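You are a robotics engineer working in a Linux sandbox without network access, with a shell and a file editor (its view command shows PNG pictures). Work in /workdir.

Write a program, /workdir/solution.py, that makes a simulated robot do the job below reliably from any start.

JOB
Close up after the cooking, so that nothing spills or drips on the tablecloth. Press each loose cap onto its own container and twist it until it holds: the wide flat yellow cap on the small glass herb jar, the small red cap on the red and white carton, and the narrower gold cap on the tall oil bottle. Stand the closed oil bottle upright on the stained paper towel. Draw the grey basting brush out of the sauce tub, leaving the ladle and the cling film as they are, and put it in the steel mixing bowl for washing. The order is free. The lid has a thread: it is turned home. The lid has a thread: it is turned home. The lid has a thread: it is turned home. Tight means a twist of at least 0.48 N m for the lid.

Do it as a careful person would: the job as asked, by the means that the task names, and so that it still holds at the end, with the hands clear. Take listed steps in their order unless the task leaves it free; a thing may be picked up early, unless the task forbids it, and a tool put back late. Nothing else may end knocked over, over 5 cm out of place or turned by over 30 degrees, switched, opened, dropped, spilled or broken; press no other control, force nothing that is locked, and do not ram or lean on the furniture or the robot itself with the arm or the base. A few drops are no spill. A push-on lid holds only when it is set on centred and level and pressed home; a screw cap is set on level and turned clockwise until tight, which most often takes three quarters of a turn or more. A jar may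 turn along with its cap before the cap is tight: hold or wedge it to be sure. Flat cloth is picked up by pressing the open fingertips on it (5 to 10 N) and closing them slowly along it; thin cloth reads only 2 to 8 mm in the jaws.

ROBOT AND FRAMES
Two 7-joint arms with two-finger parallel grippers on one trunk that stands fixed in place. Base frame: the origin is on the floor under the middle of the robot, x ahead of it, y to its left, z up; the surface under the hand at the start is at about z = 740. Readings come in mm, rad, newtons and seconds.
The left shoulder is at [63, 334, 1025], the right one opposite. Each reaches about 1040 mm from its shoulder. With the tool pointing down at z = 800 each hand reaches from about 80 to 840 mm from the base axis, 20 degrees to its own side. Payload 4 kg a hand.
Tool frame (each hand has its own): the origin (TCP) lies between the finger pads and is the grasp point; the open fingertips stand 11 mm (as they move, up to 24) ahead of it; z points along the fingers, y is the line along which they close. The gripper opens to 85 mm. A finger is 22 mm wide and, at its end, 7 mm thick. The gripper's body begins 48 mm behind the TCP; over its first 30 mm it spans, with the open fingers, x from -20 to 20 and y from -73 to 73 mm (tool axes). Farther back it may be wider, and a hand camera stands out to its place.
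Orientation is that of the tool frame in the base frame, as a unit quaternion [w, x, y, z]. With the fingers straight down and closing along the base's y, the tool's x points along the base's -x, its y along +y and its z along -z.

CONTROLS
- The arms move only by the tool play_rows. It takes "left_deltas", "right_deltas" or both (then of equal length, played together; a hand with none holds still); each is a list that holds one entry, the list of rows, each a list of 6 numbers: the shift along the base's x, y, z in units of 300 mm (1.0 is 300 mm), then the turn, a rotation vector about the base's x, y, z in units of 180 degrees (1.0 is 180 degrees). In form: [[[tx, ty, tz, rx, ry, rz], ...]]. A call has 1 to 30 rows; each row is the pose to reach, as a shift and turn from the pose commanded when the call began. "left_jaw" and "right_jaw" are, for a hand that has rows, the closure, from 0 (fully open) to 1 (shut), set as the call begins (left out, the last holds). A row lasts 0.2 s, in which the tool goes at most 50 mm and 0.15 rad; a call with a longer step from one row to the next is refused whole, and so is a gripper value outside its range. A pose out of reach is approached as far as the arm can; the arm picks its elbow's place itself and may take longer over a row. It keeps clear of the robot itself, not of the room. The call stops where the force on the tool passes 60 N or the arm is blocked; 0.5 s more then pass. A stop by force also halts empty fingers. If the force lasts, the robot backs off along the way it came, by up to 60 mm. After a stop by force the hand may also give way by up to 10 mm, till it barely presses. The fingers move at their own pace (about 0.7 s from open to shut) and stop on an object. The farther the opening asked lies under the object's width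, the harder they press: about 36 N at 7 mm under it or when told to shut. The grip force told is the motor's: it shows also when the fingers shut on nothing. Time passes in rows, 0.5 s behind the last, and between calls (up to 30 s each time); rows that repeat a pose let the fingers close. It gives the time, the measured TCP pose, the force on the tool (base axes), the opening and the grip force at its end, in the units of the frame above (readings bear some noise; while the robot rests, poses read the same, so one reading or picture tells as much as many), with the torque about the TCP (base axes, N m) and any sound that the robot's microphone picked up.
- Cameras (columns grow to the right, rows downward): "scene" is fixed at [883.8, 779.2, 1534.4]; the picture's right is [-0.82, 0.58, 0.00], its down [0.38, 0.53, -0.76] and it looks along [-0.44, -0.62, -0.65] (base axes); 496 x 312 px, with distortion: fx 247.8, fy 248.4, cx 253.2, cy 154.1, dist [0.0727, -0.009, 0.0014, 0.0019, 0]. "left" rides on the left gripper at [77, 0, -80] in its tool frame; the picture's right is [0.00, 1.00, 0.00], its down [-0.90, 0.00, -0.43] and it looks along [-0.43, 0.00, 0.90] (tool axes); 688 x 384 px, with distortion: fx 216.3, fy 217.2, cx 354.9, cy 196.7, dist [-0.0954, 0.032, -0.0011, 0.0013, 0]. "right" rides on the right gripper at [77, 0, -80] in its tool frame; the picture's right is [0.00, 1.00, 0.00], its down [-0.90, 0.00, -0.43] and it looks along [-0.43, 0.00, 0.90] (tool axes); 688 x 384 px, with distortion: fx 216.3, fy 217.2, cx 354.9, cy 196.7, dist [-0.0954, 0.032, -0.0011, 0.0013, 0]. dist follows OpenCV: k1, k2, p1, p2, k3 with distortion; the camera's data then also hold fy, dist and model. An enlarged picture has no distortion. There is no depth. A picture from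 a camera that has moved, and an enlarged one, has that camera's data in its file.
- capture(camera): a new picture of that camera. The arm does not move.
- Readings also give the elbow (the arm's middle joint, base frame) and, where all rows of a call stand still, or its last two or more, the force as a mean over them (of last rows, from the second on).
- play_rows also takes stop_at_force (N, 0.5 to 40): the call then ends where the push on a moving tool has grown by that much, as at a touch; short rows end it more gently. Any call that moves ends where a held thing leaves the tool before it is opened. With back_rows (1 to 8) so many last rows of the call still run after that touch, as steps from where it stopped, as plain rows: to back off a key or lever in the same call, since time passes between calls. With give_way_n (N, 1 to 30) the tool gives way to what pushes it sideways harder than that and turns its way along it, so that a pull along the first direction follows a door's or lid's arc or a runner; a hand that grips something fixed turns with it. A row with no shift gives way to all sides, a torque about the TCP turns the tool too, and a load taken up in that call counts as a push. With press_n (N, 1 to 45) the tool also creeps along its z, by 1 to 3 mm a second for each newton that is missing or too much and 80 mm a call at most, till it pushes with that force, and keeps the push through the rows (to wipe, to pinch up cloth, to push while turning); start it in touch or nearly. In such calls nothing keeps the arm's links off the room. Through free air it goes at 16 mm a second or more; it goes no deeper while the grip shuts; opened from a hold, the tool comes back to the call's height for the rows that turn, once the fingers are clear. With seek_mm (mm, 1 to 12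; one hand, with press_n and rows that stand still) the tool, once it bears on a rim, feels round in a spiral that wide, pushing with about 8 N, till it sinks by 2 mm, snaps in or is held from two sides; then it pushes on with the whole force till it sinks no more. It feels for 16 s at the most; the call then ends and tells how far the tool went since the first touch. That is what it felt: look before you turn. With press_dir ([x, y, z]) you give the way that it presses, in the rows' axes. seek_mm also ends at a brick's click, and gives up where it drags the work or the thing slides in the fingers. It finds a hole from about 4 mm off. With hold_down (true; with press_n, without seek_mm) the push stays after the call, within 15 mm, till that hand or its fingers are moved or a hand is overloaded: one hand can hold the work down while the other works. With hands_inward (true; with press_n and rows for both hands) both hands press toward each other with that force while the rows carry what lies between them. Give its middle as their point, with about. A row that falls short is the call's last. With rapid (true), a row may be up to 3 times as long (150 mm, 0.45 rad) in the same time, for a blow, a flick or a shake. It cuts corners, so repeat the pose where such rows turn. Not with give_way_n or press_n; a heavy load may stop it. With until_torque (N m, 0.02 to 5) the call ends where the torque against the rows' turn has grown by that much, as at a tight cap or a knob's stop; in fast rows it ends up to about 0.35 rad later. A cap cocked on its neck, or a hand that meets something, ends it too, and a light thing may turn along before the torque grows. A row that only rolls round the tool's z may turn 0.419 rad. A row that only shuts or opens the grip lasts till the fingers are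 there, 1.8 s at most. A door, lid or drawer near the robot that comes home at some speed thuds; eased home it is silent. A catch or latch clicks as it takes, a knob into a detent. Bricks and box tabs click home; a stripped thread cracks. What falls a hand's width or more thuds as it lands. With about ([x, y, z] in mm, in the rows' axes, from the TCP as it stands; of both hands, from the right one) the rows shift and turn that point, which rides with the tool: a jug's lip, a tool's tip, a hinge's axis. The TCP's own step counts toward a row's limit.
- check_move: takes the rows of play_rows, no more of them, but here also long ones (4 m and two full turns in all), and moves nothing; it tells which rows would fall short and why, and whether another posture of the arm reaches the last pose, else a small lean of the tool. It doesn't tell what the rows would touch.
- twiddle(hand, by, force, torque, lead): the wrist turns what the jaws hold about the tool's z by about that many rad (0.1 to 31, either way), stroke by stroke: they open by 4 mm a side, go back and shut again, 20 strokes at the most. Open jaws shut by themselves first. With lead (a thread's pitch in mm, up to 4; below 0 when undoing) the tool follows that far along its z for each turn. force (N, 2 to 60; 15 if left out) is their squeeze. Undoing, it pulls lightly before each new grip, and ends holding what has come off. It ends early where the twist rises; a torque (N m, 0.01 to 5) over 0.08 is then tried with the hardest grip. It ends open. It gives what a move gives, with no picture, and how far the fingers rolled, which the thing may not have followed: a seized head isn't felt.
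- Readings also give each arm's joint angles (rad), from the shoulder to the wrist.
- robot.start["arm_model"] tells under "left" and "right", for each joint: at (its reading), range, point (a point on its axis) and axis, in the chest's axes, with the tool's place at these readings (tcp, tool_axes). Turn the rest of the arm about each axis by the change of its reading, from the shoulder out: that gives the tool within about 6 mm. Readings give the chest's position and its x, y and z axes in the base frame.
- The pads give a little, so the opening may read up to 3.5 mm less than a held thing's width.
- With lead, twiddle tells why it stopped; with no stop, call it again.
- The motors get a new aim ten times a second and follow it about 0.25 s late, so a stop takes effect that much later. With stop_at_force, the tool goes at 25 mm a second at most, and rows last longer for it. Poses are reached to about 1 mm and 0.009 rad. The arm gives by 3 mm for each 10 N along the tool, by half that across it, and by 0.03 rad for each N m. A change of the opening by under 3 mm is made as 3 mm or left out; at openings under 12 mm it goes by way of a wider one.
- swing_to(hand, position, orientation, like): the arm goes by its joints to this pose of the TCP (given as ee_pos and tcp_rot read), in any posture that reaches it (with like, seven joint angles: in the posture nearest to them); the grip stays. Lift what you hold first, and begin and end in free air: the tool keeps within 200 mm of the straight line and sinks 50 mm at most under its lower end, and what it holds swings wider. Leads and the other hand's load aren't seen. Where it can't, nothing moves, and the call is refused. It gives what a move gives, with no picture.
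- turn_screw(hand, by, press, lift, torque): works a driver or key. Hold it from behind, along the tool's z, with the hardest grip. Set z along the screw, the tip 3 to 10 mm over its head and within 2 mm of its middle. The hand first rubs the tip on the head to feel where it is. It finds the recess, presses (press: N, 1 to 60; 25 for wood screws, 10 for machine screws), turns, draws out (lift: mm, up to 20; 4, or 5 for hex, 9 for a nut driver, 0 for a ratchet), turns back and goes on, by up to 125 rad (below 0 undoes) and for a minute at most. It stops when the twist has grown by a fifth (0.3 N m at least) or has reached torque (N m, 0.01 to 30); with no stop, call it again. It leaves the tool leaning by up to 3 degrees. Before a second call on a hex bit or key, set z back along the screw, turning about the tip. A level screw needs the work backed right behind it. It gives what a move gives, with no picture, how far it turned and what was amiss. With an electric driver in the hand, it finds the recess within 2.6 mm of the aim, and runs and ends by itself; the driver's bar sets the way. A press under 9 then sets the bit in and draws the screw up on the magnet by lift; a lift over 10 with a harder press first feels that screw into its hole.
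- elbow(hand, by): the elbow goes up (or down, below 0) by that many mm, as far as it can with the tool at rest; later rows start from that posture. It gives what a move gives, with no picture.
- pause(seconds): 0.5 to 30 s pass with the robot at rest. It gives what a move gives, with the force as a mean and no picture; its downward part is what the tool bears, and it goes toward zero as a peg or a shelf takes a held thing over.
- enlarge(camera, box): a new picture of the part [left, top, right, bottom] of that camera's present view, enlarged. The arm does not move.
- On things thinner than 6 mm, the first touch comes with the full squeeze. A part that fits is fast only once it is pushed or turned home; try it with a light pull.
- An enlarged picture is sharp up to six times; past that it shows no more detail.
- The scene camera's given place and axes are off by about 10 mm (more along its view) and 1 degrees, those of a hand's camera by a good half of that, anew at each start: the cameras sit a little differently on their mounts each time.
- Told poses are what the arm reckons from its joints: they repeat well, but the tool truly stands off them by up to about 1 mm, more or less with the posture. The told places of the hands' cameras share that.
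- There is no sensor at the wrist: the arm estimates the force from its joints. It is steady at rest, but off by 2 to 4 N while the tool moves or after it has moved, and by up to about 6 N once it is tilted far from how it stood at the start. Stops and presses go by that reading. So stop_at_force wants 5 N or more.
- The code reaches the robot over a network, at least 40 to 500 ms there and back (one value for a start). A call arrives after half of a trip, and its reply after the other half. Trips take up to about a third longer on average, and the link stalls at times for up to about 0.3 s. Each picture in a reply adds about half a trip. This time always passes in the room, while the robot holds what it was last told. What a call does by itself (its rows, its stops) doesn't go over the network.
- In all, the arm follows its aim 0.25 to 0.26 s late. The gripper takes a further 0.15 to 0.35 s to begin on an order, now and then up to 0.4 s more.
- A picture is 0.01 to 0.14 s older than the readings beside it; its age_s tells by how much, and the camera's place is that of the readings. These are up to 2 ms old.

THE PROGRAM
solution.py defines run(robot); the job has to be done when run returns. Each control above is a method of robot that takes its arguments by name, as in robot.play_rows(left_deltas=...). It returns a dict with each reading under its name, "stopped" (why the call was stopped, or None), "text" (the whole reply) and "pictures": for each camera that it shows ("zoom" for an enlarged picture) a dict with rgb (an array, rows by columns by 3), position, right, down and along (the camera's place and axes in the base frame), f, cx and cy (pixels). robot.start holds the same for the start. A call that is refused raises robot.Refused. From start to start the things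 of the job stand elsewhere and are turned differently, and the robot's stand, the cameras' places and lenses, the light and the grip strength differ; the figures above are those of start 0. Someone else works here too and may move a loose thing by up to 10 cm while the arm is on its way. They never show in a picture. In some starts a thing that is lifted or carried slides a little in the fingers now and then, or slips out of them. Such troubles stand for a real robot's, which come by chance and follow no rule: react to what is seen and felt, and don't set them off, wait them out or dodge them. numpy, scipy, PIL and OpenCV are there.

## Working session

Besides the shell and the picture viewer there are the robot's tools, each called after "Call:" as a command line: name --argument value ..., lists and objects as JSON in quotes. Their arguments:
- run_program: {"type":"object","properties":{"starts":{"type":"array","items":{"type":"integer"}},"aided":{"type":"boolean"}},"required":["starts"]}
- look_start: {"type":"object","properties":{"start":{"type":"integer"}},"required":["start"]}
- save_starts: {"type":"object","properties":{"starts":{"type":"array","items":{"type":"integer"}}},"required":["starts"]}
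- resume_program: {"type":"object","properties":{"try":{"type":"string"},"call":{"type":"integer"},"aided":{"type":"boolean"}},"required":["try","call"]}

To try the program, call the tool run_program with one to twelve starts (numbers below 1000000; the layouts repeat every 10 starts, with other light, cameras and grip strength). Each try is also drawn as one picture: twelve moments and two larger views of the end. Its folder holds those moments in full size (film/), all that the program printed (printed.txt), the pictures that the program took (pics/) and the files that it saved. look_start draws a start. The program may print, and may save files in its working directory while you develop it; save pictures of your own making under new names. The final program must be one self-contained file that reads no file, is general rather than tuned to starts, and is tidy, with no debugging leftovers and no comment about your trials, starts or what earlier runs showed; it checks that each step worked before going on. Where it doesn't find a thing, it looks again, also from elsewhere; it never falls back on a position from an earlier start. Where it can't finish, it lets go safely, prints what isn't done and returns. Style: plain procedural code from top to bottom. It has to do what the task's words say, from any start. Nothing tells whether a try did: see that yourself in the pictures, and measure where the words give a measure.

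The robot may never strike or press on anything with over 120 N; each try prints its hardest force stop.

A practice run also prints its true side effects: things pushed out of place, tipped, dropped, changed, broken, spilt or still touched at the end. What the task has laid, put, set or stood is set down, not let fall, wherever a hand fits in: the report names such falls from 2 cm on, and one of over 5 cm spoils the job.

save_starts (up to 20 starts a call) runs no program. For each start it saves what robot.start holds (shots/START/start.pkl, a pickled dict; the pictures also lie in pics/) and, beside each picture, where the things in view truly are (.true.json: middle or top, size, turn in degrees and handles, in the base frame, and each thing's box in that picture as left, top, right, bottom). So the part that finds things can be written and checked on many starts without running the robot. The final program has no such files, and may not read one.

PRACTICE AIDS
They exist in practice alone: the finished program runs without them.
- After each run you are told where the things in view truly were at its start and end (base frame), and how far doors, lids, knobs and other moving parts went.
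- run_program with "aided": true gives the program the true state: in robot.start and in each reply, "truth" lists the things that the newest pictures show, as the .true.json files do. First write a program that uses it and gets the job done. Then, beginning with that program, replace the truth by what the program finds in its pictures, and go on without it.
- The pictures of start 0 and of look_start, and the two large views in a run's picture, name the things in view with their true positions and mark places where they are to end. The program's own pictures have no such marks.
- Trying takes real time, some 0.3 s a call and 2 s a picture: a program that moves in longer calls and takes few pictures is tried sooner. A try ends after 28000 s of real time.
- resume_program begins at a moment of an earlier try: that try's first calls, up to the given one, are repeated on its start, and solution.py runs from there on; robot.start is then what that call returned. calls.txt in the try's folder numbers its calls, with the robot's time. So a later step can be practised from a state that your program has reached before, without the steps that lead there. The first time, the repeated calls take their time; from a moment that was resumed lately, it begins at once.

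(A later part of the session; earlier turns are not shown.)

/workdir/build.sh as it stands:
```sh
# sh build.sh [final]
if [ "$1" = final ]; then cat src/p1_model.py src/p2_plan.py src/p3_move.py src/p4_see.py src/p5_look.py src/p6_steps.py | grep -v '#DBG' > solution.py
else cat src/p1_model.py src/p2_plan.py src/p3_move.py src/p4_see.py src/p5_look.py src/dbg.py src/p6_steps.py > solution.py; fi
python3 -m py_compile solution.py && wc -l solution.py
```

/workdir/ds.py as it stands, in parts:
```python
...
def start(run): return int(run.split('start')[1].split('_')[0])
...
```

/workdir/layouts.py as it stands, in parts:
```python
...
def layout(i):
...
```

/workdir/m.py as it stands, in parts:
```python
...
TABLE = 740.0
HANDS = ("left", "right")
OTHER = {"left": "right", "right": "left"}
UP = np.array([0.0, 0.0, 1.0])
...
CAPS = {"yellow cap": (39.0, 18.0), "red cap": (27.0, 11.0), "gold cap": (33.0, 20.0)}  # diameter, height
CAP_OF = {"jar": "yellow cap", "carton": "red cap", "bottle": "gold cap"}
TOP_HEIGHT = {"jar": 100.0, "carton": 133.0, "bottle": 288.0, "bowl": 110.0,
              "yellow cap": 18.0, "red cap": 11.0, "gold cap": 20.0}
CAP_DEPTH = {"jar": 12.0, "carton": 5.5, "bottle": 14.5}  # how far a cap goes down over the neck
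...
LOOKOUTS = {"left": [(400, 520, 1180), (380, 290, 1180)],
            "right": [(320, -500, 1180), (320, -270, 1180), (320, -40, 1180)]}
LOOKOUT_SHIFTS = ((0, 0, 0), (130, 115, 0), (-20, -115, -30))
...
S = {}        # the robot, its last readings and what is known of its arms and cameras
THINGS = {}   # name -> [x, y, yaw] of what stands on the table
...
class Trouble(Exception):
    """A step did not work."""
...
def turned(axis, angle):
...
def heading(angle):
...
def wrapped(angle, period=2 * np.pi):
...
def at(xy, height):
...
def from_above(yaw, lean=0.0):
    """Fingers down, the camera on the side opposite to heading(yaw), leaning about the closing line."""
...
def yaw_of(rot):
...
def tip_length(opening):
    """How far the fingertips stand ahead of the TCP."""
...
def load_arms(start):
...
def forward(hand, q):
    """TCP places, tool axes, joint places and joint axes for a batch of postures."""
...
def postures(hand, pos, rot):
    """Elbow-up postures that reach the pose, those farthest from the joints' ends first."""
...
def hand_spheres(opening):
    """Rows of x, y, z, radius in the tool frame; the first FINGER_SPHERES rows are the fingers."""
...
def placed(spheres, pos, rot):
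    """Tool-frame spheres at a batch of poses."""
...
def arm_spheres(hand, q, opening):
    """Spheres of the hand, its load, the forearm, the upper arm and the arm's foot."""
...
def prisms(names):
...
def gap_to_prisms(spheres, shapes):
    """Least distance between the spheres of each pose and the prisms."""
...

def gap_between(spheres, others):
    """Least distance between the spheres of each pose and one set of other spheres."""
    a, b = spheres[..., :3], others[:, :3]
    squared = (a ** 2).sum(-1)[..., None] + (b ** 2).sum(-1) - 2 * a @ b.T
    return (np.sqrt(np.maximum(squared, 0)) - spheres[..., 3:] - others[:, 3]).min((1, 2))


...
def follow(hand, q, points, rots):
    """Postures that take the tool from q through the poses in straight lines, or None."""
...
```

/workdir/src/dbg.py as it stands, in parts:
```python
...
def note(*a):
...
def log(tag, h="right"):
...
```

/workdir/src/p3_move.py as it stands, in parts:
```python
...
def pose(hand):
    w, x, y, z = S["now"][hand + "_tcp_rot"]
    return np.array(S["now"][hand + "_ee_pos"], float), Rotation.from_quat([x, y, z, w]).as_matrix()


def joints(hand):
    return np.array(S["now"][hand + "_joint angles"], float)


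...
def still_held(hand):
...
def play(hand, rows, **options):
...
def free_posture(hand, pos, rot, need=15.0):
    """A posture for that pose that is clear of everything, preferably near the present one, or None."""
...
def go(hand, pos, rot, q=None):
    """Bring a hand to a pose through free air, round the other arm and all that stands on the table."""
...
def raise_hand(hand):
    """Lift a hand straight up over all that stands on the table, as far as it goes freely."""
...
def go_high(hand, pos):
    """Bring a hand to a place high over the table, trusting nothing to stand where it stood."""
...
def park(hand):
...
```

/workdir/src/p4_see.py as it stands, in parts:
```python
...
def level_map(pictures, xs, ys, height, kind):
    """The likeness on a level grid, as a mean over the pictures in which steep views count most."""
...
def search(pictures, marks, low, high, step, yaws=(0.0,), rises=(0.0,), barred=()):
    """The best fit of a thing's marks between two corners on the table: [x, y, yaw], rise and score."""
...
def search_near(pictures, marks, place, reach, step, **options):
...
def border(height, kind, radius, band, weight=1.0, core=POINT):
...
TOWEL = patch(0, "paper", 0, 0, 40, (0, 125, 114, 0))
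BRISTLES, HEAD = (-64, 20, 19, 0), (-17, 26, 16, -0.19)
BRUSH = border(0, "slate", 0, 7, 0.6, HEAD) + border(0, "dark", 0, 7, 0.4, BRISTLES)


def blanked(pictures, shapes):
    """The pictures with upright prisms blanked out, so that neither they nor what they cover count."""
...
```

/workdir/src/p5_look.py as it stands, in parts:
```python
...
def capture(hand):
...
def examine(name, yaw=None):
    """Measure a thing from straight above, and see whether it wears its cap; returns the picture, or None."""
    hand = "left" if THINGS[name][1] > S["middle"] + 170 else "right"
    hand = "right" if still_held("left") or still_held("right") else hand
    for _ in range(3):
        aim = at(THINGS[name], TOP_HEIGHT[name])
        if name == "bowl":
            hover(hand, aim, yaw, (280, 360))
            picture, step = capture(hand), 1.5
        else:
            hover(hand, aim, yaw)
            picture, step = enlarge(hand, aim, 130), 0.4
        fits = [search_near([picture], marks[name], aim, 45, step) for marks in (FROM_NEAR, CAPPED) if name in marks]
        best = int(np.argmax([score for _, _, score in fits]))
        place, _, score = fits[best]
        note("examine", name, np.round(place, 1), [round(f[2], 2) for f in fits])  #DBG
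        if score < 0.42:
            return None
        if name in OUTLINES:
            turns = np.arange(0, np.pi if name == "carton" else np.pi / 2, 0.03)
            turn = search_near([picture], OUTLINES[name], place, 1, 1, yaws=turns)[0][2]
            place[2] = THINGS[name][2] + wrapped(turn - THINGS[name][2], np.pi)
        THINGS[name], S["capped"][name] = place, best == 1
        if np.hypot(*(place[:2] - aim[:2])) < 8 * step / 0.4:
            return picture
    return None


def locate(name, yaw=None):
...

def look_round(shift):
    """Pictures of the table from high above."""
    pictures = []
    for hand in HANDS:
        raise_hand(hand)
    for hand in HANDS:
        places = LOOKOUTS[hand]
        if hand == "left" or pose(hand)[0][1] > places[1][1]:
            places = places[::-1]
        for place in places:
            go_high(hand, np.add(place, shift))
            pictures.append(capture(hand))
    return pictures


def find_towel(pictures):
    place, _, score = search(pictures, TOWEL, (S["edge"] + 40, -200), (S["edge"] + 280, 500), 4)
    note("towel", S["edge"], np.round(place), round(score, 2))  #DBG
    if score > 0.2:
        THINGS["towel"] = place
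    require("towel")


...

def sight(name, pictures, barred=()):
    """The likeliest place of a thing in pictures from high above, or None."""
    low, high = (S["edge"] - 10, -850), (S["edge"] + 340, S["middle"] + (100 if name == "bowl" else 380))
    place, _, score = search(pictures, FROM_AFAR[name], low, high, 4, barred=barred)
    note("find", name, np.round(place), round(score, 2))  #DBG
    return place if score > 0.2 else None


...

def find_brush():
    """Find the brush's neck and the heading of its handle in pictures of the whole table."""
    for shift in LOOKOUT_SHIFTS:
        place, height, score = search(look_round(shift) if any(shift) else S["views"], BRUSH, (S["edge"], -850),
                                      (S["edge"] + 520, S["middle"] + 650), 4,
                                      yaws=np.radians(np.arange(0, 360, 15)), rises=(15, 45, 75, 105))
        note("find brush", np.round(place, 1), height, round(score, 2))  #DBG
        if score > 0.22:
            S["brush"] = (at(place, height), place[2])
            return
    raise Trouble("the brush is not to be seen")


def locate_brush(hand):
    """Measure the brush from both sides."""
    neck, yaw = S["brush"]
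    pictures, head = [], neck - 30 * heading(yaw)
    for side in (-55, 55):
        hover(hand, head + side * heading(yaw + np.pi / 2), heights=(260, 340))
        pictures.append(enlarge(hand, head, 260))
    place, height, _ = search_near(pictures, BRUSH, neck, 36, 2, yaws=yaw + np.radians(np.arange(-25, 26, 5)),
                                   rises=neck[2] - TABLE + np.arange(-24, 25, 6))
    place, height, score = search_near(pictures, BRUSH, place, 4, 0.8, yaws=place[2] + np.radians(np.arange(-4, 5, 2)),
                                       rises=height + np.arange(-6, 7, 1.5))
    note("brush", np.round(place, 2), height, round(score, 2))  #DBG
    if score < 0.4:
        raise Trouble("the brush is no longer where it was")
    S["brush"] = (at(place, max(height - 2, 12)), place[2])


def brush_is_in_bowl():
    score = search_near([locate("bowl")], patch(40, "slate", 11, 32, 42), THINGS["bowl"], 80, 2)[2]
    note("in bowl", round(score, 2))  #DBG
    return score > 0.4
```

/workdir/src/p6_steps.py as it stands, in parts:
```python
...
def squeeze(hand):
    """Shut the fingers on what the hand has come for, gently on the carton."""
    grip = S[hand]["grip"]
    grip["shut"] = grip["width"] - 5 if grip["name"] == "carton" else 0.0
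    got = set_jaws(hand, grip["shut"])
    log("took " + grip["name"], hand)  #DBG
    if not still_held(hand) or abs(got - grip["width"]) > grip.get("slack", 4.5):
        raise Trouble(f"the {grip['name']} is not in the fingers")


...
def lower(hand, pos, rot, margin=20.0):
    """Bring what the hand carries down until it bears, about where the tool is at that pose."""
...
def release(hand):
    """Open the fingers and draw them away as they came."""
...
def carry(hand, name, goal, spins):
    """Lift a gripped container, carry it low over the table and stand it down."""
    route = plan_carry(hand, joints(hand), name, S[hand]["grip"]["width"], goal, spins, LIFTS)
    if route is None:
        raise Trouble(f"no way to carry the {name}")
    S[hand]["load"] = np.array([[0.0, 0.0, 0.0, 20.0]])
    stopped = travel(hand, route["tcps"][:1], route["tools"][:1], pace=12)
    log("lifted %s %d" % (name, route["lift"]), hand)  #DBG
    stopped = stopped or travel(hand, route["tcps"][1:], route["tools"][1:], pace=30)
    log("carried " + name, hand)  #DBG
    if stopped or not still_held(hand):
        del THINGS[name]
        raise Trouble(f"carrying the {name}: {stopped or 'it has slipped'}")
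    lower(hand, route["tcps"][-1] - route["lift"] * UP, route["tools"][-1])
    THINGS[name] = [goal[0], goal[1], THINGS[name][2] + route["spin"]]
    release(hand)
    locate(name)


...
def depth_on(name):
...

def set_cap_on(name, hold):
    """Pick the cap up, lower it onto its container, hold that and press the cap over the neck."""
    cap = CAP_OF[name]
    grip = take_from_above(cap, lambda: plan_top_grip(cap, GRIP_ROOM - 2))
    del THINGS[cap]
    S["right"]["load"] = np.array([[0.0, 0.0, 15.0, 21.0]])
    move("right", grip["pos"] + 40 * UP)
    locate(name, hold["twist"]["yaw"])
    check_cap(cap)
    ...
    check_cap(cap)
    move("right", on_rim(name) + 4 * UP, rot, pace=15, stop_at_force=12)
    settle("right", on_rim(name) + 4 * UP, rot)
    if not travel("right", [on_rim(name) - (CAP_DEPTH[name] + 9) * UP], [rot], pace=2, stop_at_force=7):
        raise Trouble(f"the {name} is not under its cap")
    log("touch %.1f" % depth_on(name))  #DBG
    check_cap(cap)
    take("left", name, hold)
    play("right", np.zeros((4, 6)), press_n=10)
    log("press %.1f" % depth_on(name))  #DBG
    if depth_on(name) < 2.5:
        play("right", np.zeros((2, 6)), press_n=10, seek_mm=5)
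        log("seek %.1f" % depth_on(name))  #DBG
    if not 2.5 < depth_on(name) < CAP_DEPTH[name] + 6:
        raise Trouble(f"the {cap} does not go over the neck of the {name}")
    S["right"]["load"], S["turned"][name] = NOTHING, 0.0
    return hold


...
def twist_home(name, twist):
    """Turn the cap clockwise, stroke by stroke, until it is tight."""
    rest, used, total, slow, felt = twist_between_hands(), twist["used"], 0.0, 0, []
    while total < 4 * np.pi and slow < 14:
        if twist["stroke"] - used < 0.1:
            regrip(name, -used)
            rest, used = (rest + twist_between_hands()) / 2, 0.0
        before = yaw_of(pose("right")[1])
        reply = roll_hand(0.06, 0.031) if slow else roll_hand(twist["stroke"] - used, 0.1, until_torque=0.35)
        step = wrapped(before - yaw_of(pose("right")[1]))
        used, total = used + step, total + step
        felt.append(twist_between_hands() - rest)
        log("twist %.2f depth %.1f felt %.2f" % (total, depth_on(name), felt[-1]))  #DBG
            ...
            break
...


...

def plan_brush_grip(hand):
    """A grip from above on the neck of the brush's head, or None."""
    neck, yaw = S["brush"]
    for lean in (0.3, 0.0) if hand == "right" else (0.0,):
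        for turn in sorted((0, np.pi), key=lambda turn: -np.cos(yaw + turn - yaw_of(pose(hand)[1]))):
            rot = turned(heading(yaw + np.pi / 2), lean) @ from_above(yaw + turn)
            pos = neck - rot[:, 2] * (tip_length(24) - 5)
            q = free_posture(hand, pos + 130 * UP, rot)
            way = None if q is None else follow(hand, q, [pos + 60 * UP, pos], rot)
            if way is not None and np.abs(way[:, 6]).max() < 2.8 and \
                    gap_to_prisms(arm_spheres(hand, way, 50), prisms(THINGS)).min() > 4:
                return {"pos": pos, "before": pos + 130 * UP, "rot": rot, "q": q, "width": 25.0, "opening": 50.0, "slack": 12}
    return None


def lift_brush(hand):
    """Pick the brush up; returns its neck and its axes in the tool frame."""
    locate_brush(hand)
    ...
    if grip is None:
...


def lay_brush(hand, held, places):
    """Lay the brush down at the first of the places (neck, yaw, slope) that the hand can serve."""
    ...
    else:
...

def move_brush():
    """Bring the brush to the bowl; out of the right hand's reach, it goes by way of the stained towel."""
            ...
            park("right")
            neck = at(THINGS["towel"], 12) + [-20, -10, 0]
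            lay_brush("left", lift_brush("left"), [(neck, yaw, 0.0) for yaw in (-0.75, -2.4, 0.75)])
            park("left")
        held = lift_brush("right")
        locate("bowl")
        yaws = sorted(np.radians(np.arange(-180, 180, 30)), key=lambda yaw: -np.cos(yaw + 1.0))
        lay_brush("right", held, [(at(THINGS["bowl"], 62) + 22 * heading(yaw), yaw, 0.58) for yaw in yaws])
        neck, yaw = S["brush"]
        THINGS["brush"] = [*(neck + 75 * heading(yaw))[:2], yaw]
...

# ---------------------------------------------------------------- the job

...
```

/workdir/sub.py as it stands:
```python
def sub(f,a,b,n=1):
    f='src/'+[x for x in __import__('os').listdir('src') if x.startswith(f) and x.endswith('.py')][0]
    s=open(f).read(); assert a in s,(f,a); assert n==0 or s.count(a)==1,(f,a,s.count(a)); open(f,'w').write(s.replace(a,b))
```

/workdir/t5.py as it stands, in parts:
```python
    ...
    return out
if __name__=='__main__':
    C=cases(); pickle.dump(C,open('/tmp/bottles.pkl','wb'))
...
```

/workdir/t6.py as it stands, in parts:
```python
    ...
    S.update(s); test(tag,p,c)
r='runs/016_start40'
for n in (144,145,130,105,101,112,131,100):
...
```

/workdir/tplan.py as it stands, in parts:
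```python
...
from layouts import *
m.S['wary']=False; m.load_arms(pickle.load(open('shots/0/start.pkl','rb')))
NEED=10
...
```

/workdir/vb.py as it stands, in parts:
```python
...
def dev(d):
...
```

View /tmp/a.png

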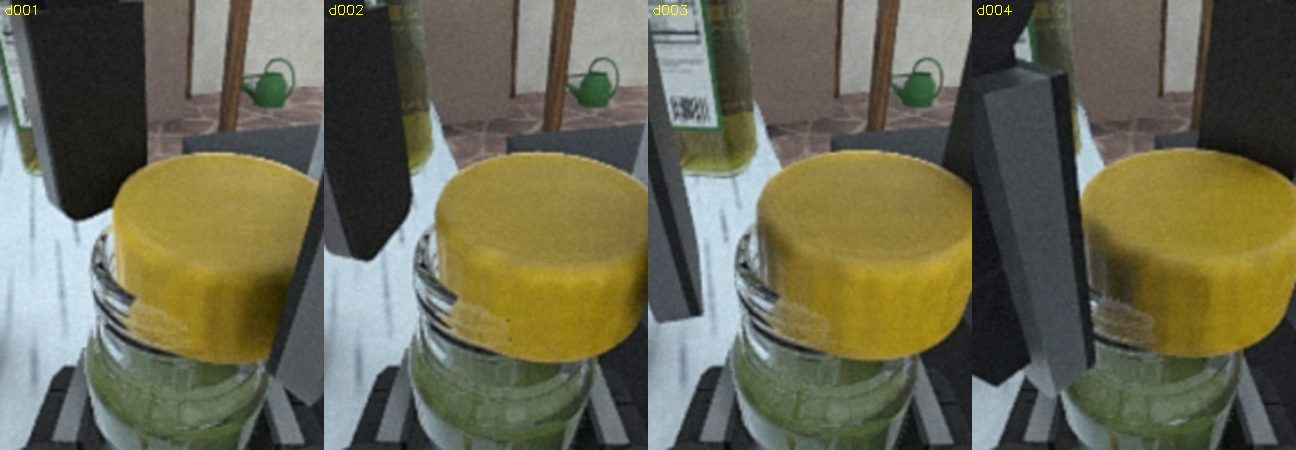

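```bash
cd /workdir && for c in "yellow cap" "red cap" "gold cap"; do grep -h "took $c" runs/*/notes.txt runs/*/printed.txt 2>/dev/null | grep -oE " w [0-9.]+" | sort | uniq -c | tr '\n' ' '; echo; done; cat > /tmp/e3.py <<'E'
from sub import sub
# ---- towel
s=open('src/p5_look.py').read()
a=s.index('def look_round'); b=s.index('def sight')
s=s[:a]+'''def look_from_above(hand, shift):
    places, pictures = LOOKOUTS[hand], []
    for place in places[::-1] if hand == "left" or pose(hand)[0][1] > places[1][1] else places:
        go_high(hand, np.add(place, shift))
        pictures.append(capture(hand))
    return pictures


def look_round(shift):
    """Pictures of the whole table from high above."""
    for hand in HANDS:
        raise_hand(hand)
    try:
        pictures = look_from_above("left", shift)
    except Trouble:
        park("right")
        pictures = look_from_above("left", shift)
    return pictures + look_from_above("right", shift)


def find_table(pictures):
    """The table's near edge, and the towel, which tells where along the table the dishes stand."""
    xs = np.arange(100, 500, 2.0)
    white = np.median(level_map(pictures, xs, np.arange(-700, 300, 10.0), 0, "white"), axis=1)
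    edge = xs[np.argmax(np.cumsum(0.5 - white))]
    towel, _, score = search(pictures, TOWEL, (edge + 100, -200), (edge + 250, 500), 4)
    note("towel", edge, np.round(towel), round(score, 2))  #DBG
    if score < 0.25:
        raise Trouble("the towel is not to be seen")
    THINGS["towel"] = towel
    S.update(edge=edge, middle=towel[1] - 238, towel_score=score)


def follow_towel(pictures):
    """Take up a new place of the towel where it shows there as plainly as at first."""
    place, _, score = search_near(pictures, TOWEL, THINGS["towel"], 110, 4)
    note("towel", np.round(place), round(score, 2))  #DBG
    if score > 0.85 * S["towel_score"]:
        THINGS["towel"] = place


'''+s[b:]
s=s.replace("        find_towel(pictures)\n","        follow_towel(pictures)\n")
s=s.replace('''    for _ in range(3):
        aim = at(THINGS[name], TOP_HEIGHT[name])
''','''    if S[OTHER[hand]]["grip"] is None and np.hypot(*(pose(OTHER[hand])[0][:2] - THINGS[name][:2])) < 250:
        park(OTHER[hand])
    for _ in range(3):
        aim = at(THINGS[name], TOP_HEIGHT[name])
''')
a=s.index('def find_brush'); b=s.index('def brush_is_in_bowl')
s=s[:a]+'''def find_brush():
    """Find the brush's neck and the heading of its handle in pictures of the whole table."""
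    for shift in LOOKOUT_SHIFTS:
        pictures = look_round(shift) if any(shift) else S["views"]
        fits = [search(pictures, marks, (S["edge"], -850), (S["edge"] + 520, S["middle"] + 650), 4,
                       yaws=np.radians(np.arange(0, 360, 15)), rises=(10, 40, 70, 100)) for marks in BRUSH_VIEWS]
        place, height, score = max(fits, key=lambda fit: fit[2])
        note("find brush", np.round(place, 1), height, [round(fit[2], 2) for fit in fits])  #DBG
        if score > 0.3:
            S["brush"] = (at(place, height), place[2])
            return
    raise Trouble("the brush is not to be seen")


def locate_brush(hand):
    """Measure the brush from both sides."""
    neck, yaw = S["brush"]
    pictures, fits = [], []
    for side in (-55, 55):
        hover(hand, neck - 30 * heading(yaw) + side * heading(yaw + np.pi / 2), heights=(270, 350, 430))
        pictures.append(enlarge(hand, neck - 30 * heading(yaw), 260))
    for marks in BRUSH_VIEWS:
        place, height, _ = search_near(pictures, marks, neck, 36, 2, yaws=yaw + np.radians(np.arange(-25, 26, 5)),
                                       rises=neck[2] - TABLE + np.arange(-24, 25, 6))
        fits.append(search_near(pictures, marks, place, 4, 0.8, yaws=place[2] + np.radians(np.arange(-4, 5, 2)),
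                                rises=height + np.arange(-6, 7, 1.5)))
    place, height, score = max(fits, key=lambda fit: fit[2])
    note("brush", np.round(place, 2), height, [round(fit[2], 2) for fit in fits])  #DBG
    if score < 0.4:
        raise Trouble("the brush is no longer where it was")
    S["brush"] = (at(place, max(height, 9)), place[2])


'''+s[b:]
open('src/p5_look.py','w').write(s)
sub('p4','''BRISTLES, HEAD = (-64, 20, 19, 0), (-17, 26, 16, -0.19)
BRUSH = border(0, "slate", 0, 7, 0.6, HEAD) + border(0, "dark", 0, 7, 0.4, BRISTLES)
''','''# The brush's head and bristles, lying flat and on edge, measured from the middle of the head's neck.
BRUSH_VIEWS = (border(9, "slate", 0, 7, 0.6, (-17, 26, 16, -0.19)) + border(9, "dark", 0, 7, 0.4, (-64, 20, 19, 0)),
               border(15, "slate", 0, 7, 0.6, (-17, 26, 9, 0)) + border(15, "dark", 0, 7, 0.4, (-64, 20, 8, 0)))
''')
# ---- seating the cap
sub('p6','''    play("right", np.zeros((4, 6)), press_n=10)
    log("press %.1f" % depth_on(name))  #DBG
    if depth_on(name) < 2.5:
        play("right", np.zeros((2, 6)), press_n=10, seek_mm=5)
        log("seek %.1f" % depth_on(name))  #DBG
    if not 2.5 < depth_on(name) < CAP_DEPTH[name] + 6:
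        raise Trouble(f"the {cap} does not go over the neck of the {name}")
''','''    press_home(name)
''')
sub('p6','''def set_cap_on(name, hold):''','''def press_home(name):
    """Press the cap down over the neck, feeling for it if the cap bears on the rim."""
    for options in ({}, {"seek_mm": 5}, {}):
        play("right", np.zeros((2 if options else 12, 6)), press_n=10, **options)
        log("press %.1f %s" % (depth_on(name), options))  #DBG
        if -2.5 < depth_on(name) - CAP_DEPTH[name] < 6:
            return
    raise Trouble(f"the {CAP_OF[name]} does not go over the neck of the {name}")


def set_cap_on(name, hold):''')
sub('p6','''    if not still_held(hand) or abs(got - grip["width"]) > grip.get("slack", 4.5):''',
'''    under, over = {"brush": (8, 8)}.get(grip["name"], (3.5, 1.2) if grip["name"] in CAPS else (4.5, 4.5))
    if not still_held(hand) or not -under < got - grip["width"] < over:''')
sub('p6','''        step = wrapped(before - yaw_of(pose("right")[1]))
''','''        if not (still_held("right") and still_held("left")):
            raise Trouble(f"the {name} or its cap has left the fingers")
        step = wrapped(before - yaw_of(pose("right")[1]))
''')
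sub('p6','route["tools"][1:], pace=30)','route["tools"][1:], pace=20)')
# ---- brush
s=open('src/p6_steps.py').read()
a=s.index('def plan_brush_grip'); b=s.index('def lift_brush')
s=s[:a]+'''def plan_brush_grip(hand):
    """A grip from above, or None: on the handle, or on the thicker neck where a rim lies close under the brush."""
    neck, yaw = S["brush"]
    spots = [(neck - 2 * UP, 29.0)] if neck[2] > TABLE + 60 else \\
        [(at(neck + reach * heading(yaw), max(neck[2] - TABLE - 8, 3)), 10.0) for reach in (24, 50)]
    for tips, width in spots:
        for turn in sorted((0, np.pi), key=lambda turn: -np.cos(yaw + turn - yaw_of(pose(hand)[1]))):
            pos, rot = tips + tip_length(width) * UP, from_above(yaw + turn)
            q = free_posture(hand, pos + 130 * UP, rot)
            way = None if q is None else follow(hand, q, [pos + 60 * UP, pos], rot)
            if way is not None and np.abs(way[:, 6]).max() < 2.8 and \\
                    gap_to_prisms(arm_spheres(hand, way, width + 20), prisms(THINGS)).min() > 4:
                return {"pos": pos, "before": pos + 130 * UP, "rot": rot, "q": q, "width": width, "opening": width + 20}
    return None


'''+s[b:]
open('src/p6_steps.py','w').write(s)
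E
PYTHONPATH=. python3 /tmp/e3.py; sh build.sh; cat > t7.py <<'E'
from vb import *
exec(open('src/p5_look.py').read().replace('note(','print('))
def load(r,n):
    d=ds.load(r,'*')[0] if 0 else pickle.load(open(glob.glob(f'{r}/d{n:03d}_*.pkl')[0],'rb'))
    d['pic']={k:(np.array(v) if isinstance(v,(list,tuple)) else v) for k,v in d['pic'].items()}
    for h in HANDS: S[h]={'camera':d['cam'][h][0],'cast':d['cam'][h][1]}
    THINGS.clear(); THINGS.update(d['things']); return dev(d)
if __name__=='__main__':
  hover=lambda *a,**k:None
  for r,w,zs,e,m in (('runs/017_start41',31,(37,38),316,-48),('runs/017_start41',14,(27,28),316,-48),('runs/016_start40',85,(91,92),214,0),('runs/017_start49',14,(27,28),264,2)):
    P=[load(r,w+k) for k in range(5)]; Z=[load(r,z) for z in zs]; S.update(edge=e,middle=m)
    S['views']=blanked(P,prisms(THINGS)); t=time.time(); find_brush(); t1=time.time()
    enlarge=lambda *a:Z.pop(0)
    locate_brush('right'); print('  t',t1-t,time.time()-t1)
E
export OMP_NUM_THREADS=1; python3 t7.py
```

```text
      1  w 0.0       1  w 38.3       1  w 38.5       1  w 38.7      11  w 38.8       3  w 38.9       3  w 39.2       1  w 40.9 
      4  w 26.7       1  w 26.8       2  w 26.9      11  w 27.2       4  w 27.3 
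      2  w 31.9       2  w 32.0       4  w 32.1       4  w 32.3       3  w 32.4       4  w 32.5 
1620 solution.py
find brush [ 393.6 -238.5    4.2] 10 [0.27, 0.44]
brush [ 394.76 -241.37    4.28] 19.0 [0.36, 0.63]
  t 0.702925443649292 0.9213731288909912
find brush [689.7 402.1   6. ] 100 [0.53, 0.45]
brush [690.91 404.4    6.11] 97.0 [0.71, 0.55]
  t 0.6133809089660645 0.877861738204956
find brush [396.1 -54.6   1.6] 10 [0.55, 0.4]
brush [395.09 -53.96   1.64] 8.5 [0.66, 0.51]
  t 0.6377060413360596 0.8959231376647949
find brush [640.  451.6   6. ] 100 [0.55, 0.42]
brush [640.94 454.43   6.11] 97.0 [0.75, 0.57]
  t 0.6480581760406494 0.9214651584625244
```

```bash
cd /workdir && cat > /tmp/e4.py <<'E'
from sub import sub
sub('p6','''    spots = [(neck - 2 * UP, 29.0)] if neck[2] > TABLE + 60 else \\
        [(at(neck + reach * heading(yaw), max(neck[2] - TABLE - 8, 3)), 10.0) for reach in (24, 50)]
    for tips, width in spots:
''','''    height = neck[2] - TABLE
    on_handle = [(at(neck + reach * heading(yaw), 3 if height < 25 else height - 8), 10.0) for reach in (24, 50)]
    for tips, width in [(neck - 2 * UP, 29.0)] if height > 60 else on_handle:
''')
s=open('src/p6_steps.py').read()
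a=s.index('def lay_brush'); b=s.index('def move_brush')
s=s[:a]+'''def plan_laying(hand, held, places):
    """The first of the places for the brush (neck, yaw, slope) that the hand can serve: it and the hand's pose."""
    opening = S[hand]["grip"]["opening"]
    for neck, yaw, slope in places:
        rot = turned(UP, yaw) @ turned([0, 1, 0], -slope) @ held[1].T
        pos = neck - rot @ held[0]
        if gap_to_bowl(placed(hand_spheres(opening), pos + np.outer([-12, 20, 60], UP), [rot] * 3)) < 6:
            continue
        q = free_posture(hand, pos + 145 * UP, rot)
        way = None if q is None else follow(hand, q, [pos + 60 * UP, pos], rot)
        if way is not None and np.abs(way[:, 6]).max() < 2.8 and \\
                gap_to_prisms(arm_spheres(hand, way, opening), prisms(set(THINGS) - {"bowl"})).min() > 15:
            return (neck, yaw), pos, rot, q
    raise Trouble("no room to lay the brush down")


def lay_brush(hand, held, places):
    S["brush"], pos, rot, q = plan_laying(hand, held, places)
    note("lay", S["brush"])  #DBG
    go(hand, pos + 145 * UP, rot, q)
    if not still_held(hand):
        raise Trouble("the brush has slipped")
    lower(hand, pos, rot, 25)
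    release(hand)


def places_in_bowl():
    """Bristles on the bottom and handle on the rim, pointing away from the other things if it can."""
    yaws = sorted(np.radians(np.arange(-180, 180, 20)), key=lambda yaw: -np.cos(yaw + 1.3))
    return [(at(THINGS["bowl"], 56) + 26 * heading(yaw), yaw, 0.58) for yaw in yaws]


'''+s[b:]
open('src/p6_steps.py','w').write(s)
sub('p6','''            neck = at(THINGS["towel"], 12) + [-20, -10, 0]
            lay_brush("left", lift_brush("left"), [(neck, yaw, 0.0) for yaw in (-0.75, -2.4, 0.75)])
''','''            neck = at(THINGS["towel"], 10) + [-10, -30, 0]
            lay_brush("left", lift_brush("left"), [(neck, yaw, 0.0) for yaw in (-2.25, -0.75, 2.25, 0.75)])
''')
sub('p6','''        yaws = sorted(np.radians(np.arange(-180, 180, 30)), key=lambda yaw: -np.cos(yaw + 1.0))
        lay_brush("right", held, [(at(THINGS["bowl"], 62) + 22 * heading(yaw), yaw, 0.58) for yaw in yaws])
''','''        lay_brush("right", held, places_in_bowl())
''')
sub('p1','''def gap_between(spheres, others):''','''def gap_to_bowl(spheres):
    """Least distance between any of the spheres and the bowl's wall."""
    offsets = spheres[..., :3] - at(THINGS["bowl"], TOP_HEIGHT["bowl"])
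    out, up = np.hypot(offsets[..., 0], offsets[..., 1]), offsets[..., 2]
    return (np.where(up < 0, np.abs(np.hypot(out, up) - 110), np.hypot(out - 112, up)) - spheres[..., 3]).min()


def gap_between(spheres, others):''')
E
PYTHONPATH=. python3 /tmp/e4.py; sh build.sh; cat > t8.py <<'E'
import sys,os,time,pickle
os.system("cat src/p[1-6]*.py | grep -v '#DBG' > m.py")
import m,numpy as np
from layouts import *
st=pickle.load(open('shots/0/start.pkl','rb')); m.S.update(wary=False,now=dict(st)); m.load_arms(st)
def put(h,q):
    p,r=(a[0] for a in m.forward(h,q)[:2]); x,y,z,w=m.Rotation.from_matrix(r).as_quat()
    m.S['now'].update({h+'_ee_pos':p,h+'_tcp_rot':[w,x,y,z],h+'_joint angles':q})
def parkh(h): put(h,m.postures(h,np.array(m.LOOKOUTS[h][0],float),m.from_above(np.pi,.3))[0]); m.S[h]['load']=m.NOTHING; m.S['now'][h+'_width']=85
def hold(h,grip):
    neck,yaw=m.S['brush']; m.S[h]['grip']=grip; put(h,grip['q']); m.S['now'][h+'_width']=grip['width']
    reaches = np.arange(-70, 180, 20)
    m.S[h]["load"] = np.c_[(neck + reaches[:, None] * m.heading(yaw) - grip["pos"]) @ grip["rot"], np.where(reaches < 10, 20, 10)]
    return grip["rot"].T @ (neck - grip["pos"]), grip["rot"].T @ m.turned(m.UP, yaw)
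if __name__=='__main__':
 for i in range(int(sys.argv[1]),int(sys.argv[2])):
    m.THINGS.clear(); m.THINGS.update(layout(i)); tw=m.THINGS['towel']; tw[0]-=8; m.S['edge']=tw[0]-135; m.S['middle']=tw[1]-238; out=f'{i}: '
    for h in m.HANDS: parkh(h)
    m.S['brush']=(np.array([tw[0]+241,tw[1]+216,837.]),6.11)
    g=m.plan_brush_grip('left'); held=hold('left',g); neck=m.at(tw,10)+[-10,-30,0]
    m.S['brush'],p,r,q=m.plan_laying('left',held,[(neck,y,0.) for y in (-2.25,-.75,2.25,.75)]); out+=f"towel yaw {m.S['brush'][1]:.2f} "
    parkh('left'); B=m.S['brush']
    for turn in (0,np.pi):
        parkh('right'); m.S['brush']=B
        put('right',m.postures('right',np.array([350,100,1100.]),m.from_above(B[1]+turn))[0])
        g=m.plan_brush_grip('right')
        if g is None: out+='| no grip'; continue
        held=hold('right',g); out+=f"| cam {'handle' if held[1][0,0]>0 else 'bristle'} "
        try:
            b,p,r,q=m.plan_laying('right',held,m.places_in_bowl()); out+=f"yaw {np.degrees(b[1]):.0f} rim {m.gap_to_bowl(m.placed(m.hand_spheres(30),p,r)):.0f} "
        except m.Trouble as t: out+=str(t)
    print(out,flush=True)
E
export OMP_NUM_THREADS=1; python3 t8.py 0 24
```

```text
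1637 solution.py
0: towel yaw -2.25 | cam bristle no room to lay the brush down| cam handle yaw -100 rim 37 
1: towel yaw -2.25 | cam bristle no room to lay the brush down| cam bristle no room to lay the brush down
2: towel yaw -2.25 | cam bristle no room to lay the brush down| cam bristle no room to lay the brush down
3: towel yaw -2.25 | cam bristle no room to lay the brush down| cam handle yaw -80 rim 37 
4: towel yaw -2.25 | cam bristle no room to lay the brush down| cam bristle no room to lay the brush down
5: towel yaw -2.25 | cam bristle no room to lay the brush down| cam handle yaw -100 rim 37 
6: towel yaw -2.25 | cam bristle no room to lay the brush down| cam handle yaw -80 rim 37 
7: towel yaw -2.25 | cam bristle no room to lay the brush down| cam bristle no room to lay the brush down
8: towel yaw -2.25 | cam bristle no room to lay the brush down| cam bristle no room to lay the brush down
9: towel yaw -2.25 | cam bristle no room to lay the brush down| cam bristle no room to lay the brush down
10: towel yaw -2.25 | cam bristle no room to lay the brush down| cam bristle no room to lay the brush down
11: towel yaw -2.25 | cam bristle no room to lay the brush down| cam handle yaw -60 rim 37 
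12: towel yaw -2.25 | cam bristle no room to lay the brush down| cam bristle no room to lay the brush down
13: towel yaw -2.25 | cam bristle no room to lay the brush down| cam bristle no room to lay the brush down
14: towel yaw -2.25 | cam bristle no room to lay the brush down| cam bristle no room to lay the brush down
15: towel yaw -2.25 | cam bristle no room to lay the brush down| cam bristle no room to lay the brush down
16: towel yaw -2.25 | cam bristle no room to lay the brush down| cam bristle no room to lay the brush down
17: towel yaw -2.25 | cam bristle no room to lay the brush down| cam bristle no room to lay the brush down
18: towel yaw -2.25 | cam bristle no room to lay the brush down| cam bristle no room to lay the brush down
19: towel yaw -2.25 | cam bristle no room to lay the brush down| cam bristle no room to lay the brush down
20: towel yaw -2.25 | cam bristle no room to lay the brush down| cam bristle no room to lay the brush down
21: towel yaw -2.25 | cam bristle no room to lay the brush down| cam bristle no room to lay the brush down
22: towel yaw -2.25 | cam bristle no room to lay the brush down| cam bristle no room to lay the brush down
23: towel yaw -2.25 | cam bristle no room to lay the brush down| cam bristle no room to lay the brush down
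```

```bash
cd /workdir && export OMP_NUM_THREADS=1 && python3 - <<'E'
from t8 import *
print(m.S['right']['range'].round(2).tolist())
for h,p in (('right',(330,190,770)),('right',(430,190,770)),('right',(430,240,900)),('left',(340,210,770)),('left',(690,400,860))):
    print(h,p,[ (int(np.degrees(y)), (lambda q: round(float(q[0,6]),1) if len(q) else None)(m.postures(h,np.array(p,float),m.from_above(y+np.pi)))) for y in np.radians(np.arange(-180,180,30))])
E
```

```text
[[-3.05, 3.05], [-2.2, 2.2], [-3.05, 3.05], [0.03, 2.53], [-3.05, 3.05], [-2.04, 2.04], [-3.05, 3.05]]
right (330, 190, 770) [(-180, 2.0), (-150, 2.5), (-119, 2.9), (-90, -2.6), (-59, -2.1), (-29, -1.6), (0, -1.1), (29, -0.6), (59, -0.1), (90, 0.5), (119, 1.0), (150, 1.5)]
right (430, 190, 770) [(-180, 2.2), (-150, 2.6), (-119, -2.9), (-90, -2.5), (-59, -2.0), (-29, -1.5), (0, -1.0), (29, -0.4), (59, 0.0), (90, 0.6), (119, 1.2), (150, 1.7)]
right (430, 240, 900) [(-180, 2.2), (-150, 2.7), (-119, -2.9), (-90, -2.5), (-59, -2.0), (-29, -1.5), (0, -1.0), (29, -0.5), (59, 0.0), (90, 0.6), (119, 1.1), (150, 1.6)]
left (340, 210, 770) [(-180, 2.4), (-150, 2.0), (-119, 1.5), (-90, 1.1), (-59, 0.6), (-29, -0.0), (0, -0.5), (29, -1.0), (59, -1.5), (90, -1.9), (119, -2.3), (150, -2.6)]
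left (690, 400, 860) [(-180, -2.9), (-150, 2.7), (-119, 2.2), (-90, 1.7), (-59, 1.2), (-29, 0.7), (0, 0.1), (29, -0.4), (59, -0.9), (90, -1.5), (119, -2.0), (150, -2.5)]
```

```bash
cd /workdir && cat > /tmp/e5.py <<'E'
from sub import sub
s=open('src/p6_steps.py').read()
a=s.index('def plan_brush_grip'); b=s.index('def lift_brush')
s=s[:a]+'''def plan_brush_grip(hand):
    """A grip from above, or None: on the handle, or on the thicker neck where a rim lies close under the brush."""
    neck, yaw = S["brush"]
    height = neck[2] - TABLE
    on_handle = [(at(neck + reach * heading(yaw), 3 if height < 25 else height - 8), 10.0) for reach in (24, 50)]
    for rot in from_above(yaw + np.array([np.pi, 0])):
        for tips, width in [(neck - 2 * UP, 29.0)] if height > 60 else on_handle:
            pos = tips + tip_length(width) * UP
            q = free_posture(hand, pos + 130 * UP, rot)
            way = None if q is None else follow(hand, q, [pos + 60 * UP, pos], rot)
            if way is not None and np.abs(way[:, 6]).max() < 2.8 and \\
                    gap_to_prisms(arm_spheres(hand, way, width + 20), prisms(THINGS)).min() > 4:
                return {"pos": pos, "before": pos + 130 * UP, "rot": rot, "q": q, "width": width, "opening": width + 20}
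    return None


'''+s[b:]
a=s.index('def move_brush'); b=s.index('# ---------------------------------------------------------------- the job')
s=s[:a]+'''def places_on_towel():
    return [(at(THINGS["towel"], 10) + [-10, -20, 0], yaw, 0.0) for yaw in (-0.95, -0.75, -1.2, 0.0, 3.14, 2.25, 0.75)]


def move_brush():
    """Bring the brush to the bowl; where that takes another hand or grip, it goes by way of the stained towel."""
    if not brush_is_in_bowl():
        find_brush()
        if plan_brush_grip("right") is None:
            park("right")
            lay_brush("left", lift_brush("left"), places_on_towel())
            park("left")
        held = lift_brush("right")
        locate("bowl")
        lay_brush("right", held, places_in_bowl() + places_on_towel())
        neck, yaw = S["brush"]
        THINGS["brush"] = [*(neck + 75 * heading(yaw))[:2], yaw]
        if not brush_is_in_bowl():
            del THINGS["brush"]
            raise Trouble("the brush is not in the bowl")
    S["done"].add("brush")


'''+s[b:]
open('src/p6_steps.py','w').write(s)
s=open('t8.py').read()
s=s.replace("[(neck,y,0.) for y in (-2.25,-.75,2.25,.75)]","m.places_on_towel()").replace("for turn in (0,np.pi):","for turn in (np.pi,):")
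open('t8.py','w').write(s)
E
PYTHONPATH=. python3 /tmp/e5.py; sh build.sh; export OMP_NUM_THREADS=1; python3 t8.py 0 40 | cut -d' ' -f1,4- | tr '\n' ';'; python3 lint.py | grep -E "undefined|^unused \{|long"
```

```text
1640 solution.py
0: -0.95 | cam handle yaw -100 rim 37 ;1: -0.95 | cam handle yaw -80 rim 37 ;2: -0.95 | cam handle yaw -80 rim 37 ;3: -0.95 | cam handle yaw -80 rim 37 ;4: -0.95 | cam handle yaw -80 rim 37 ;5: -0.95 | cam handle yaw -100 rim 37 ;6: -0.95 | cam handle yaw -80 rim 37 ;7: -0.95 | cam handle yaw -80 rim 37 ;8: -0.95 | cam handle yaw -80 rim 37 ;9: -0.95 | cam handle yaw -80 rim 37 ;10: -0.95 | cam handle yaw -80 rim 37 ;11: -0.95 | cam handle yaw -60 rim 37 ;12: -0.95 | cam handle yaw -80 rim 37 ;13: -0.95 | cam handle yaw -80 rim 37 ;14: -0.95 | cam handle yaw -140 rim 37 ;15: -0.95 | cam handle yaw -80 rim 37 ;16: -0.95 | cam handle yaw -80 rim 37 ;17: -0.95 | cam handle yaw -60 rim 37 ;18: -0.95 | cam handle yaw -80 rim 37 ;19: -0.95 | cam handle yaw -80 rim 37 ;20: -0.95 | cam handle yaw -80 rim 37 ;21: -0.95 | cam handle yaw -100 rim 37 ;22: -0.95 | cam handle yaw -80 rim 37 ;23: -0.95 | cam handle yaw -100 rim 37 ;24: -0.95 | cam handle yaw -80 rim 37 ;25: -0.95 | cam handle yaw -80 rim 37 ;26: -0.95 | cam handle yaw -80 rim 37 ;27: -0.95 | cam handle yaw -100 rim 37 ;28: -0.95 | cam handle yaw -80 rim 37 ;29: -0.95 | cam handle yaw -80 rim 37 ;30: -0.95 | cam handle yaw -120 rim 37 ;31: -0.95 | cam handle yaw -80 rim 37 ;32: -0.95 | cam handle yaw -80 rim 37 ;33: -0.95 | cam handle yaw -60 rim 37 ;34: -0.95 | cam handle yaw -80 rim 37 ;35: -0.95 | cam handle yaw -100 rim 37 ;36: -0.95 | cam handle yaw -80 rim 37 ;37: -0.95 | cam handle yaw -100 rim 37 ;38: -0.95 | cam handle yaw -100 rim 37 ;39: -0.95 | cam handle yaw -60 rim 37 ;long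 lines [298, 343, 432, 1206, 1211, 1216, 1532]
```

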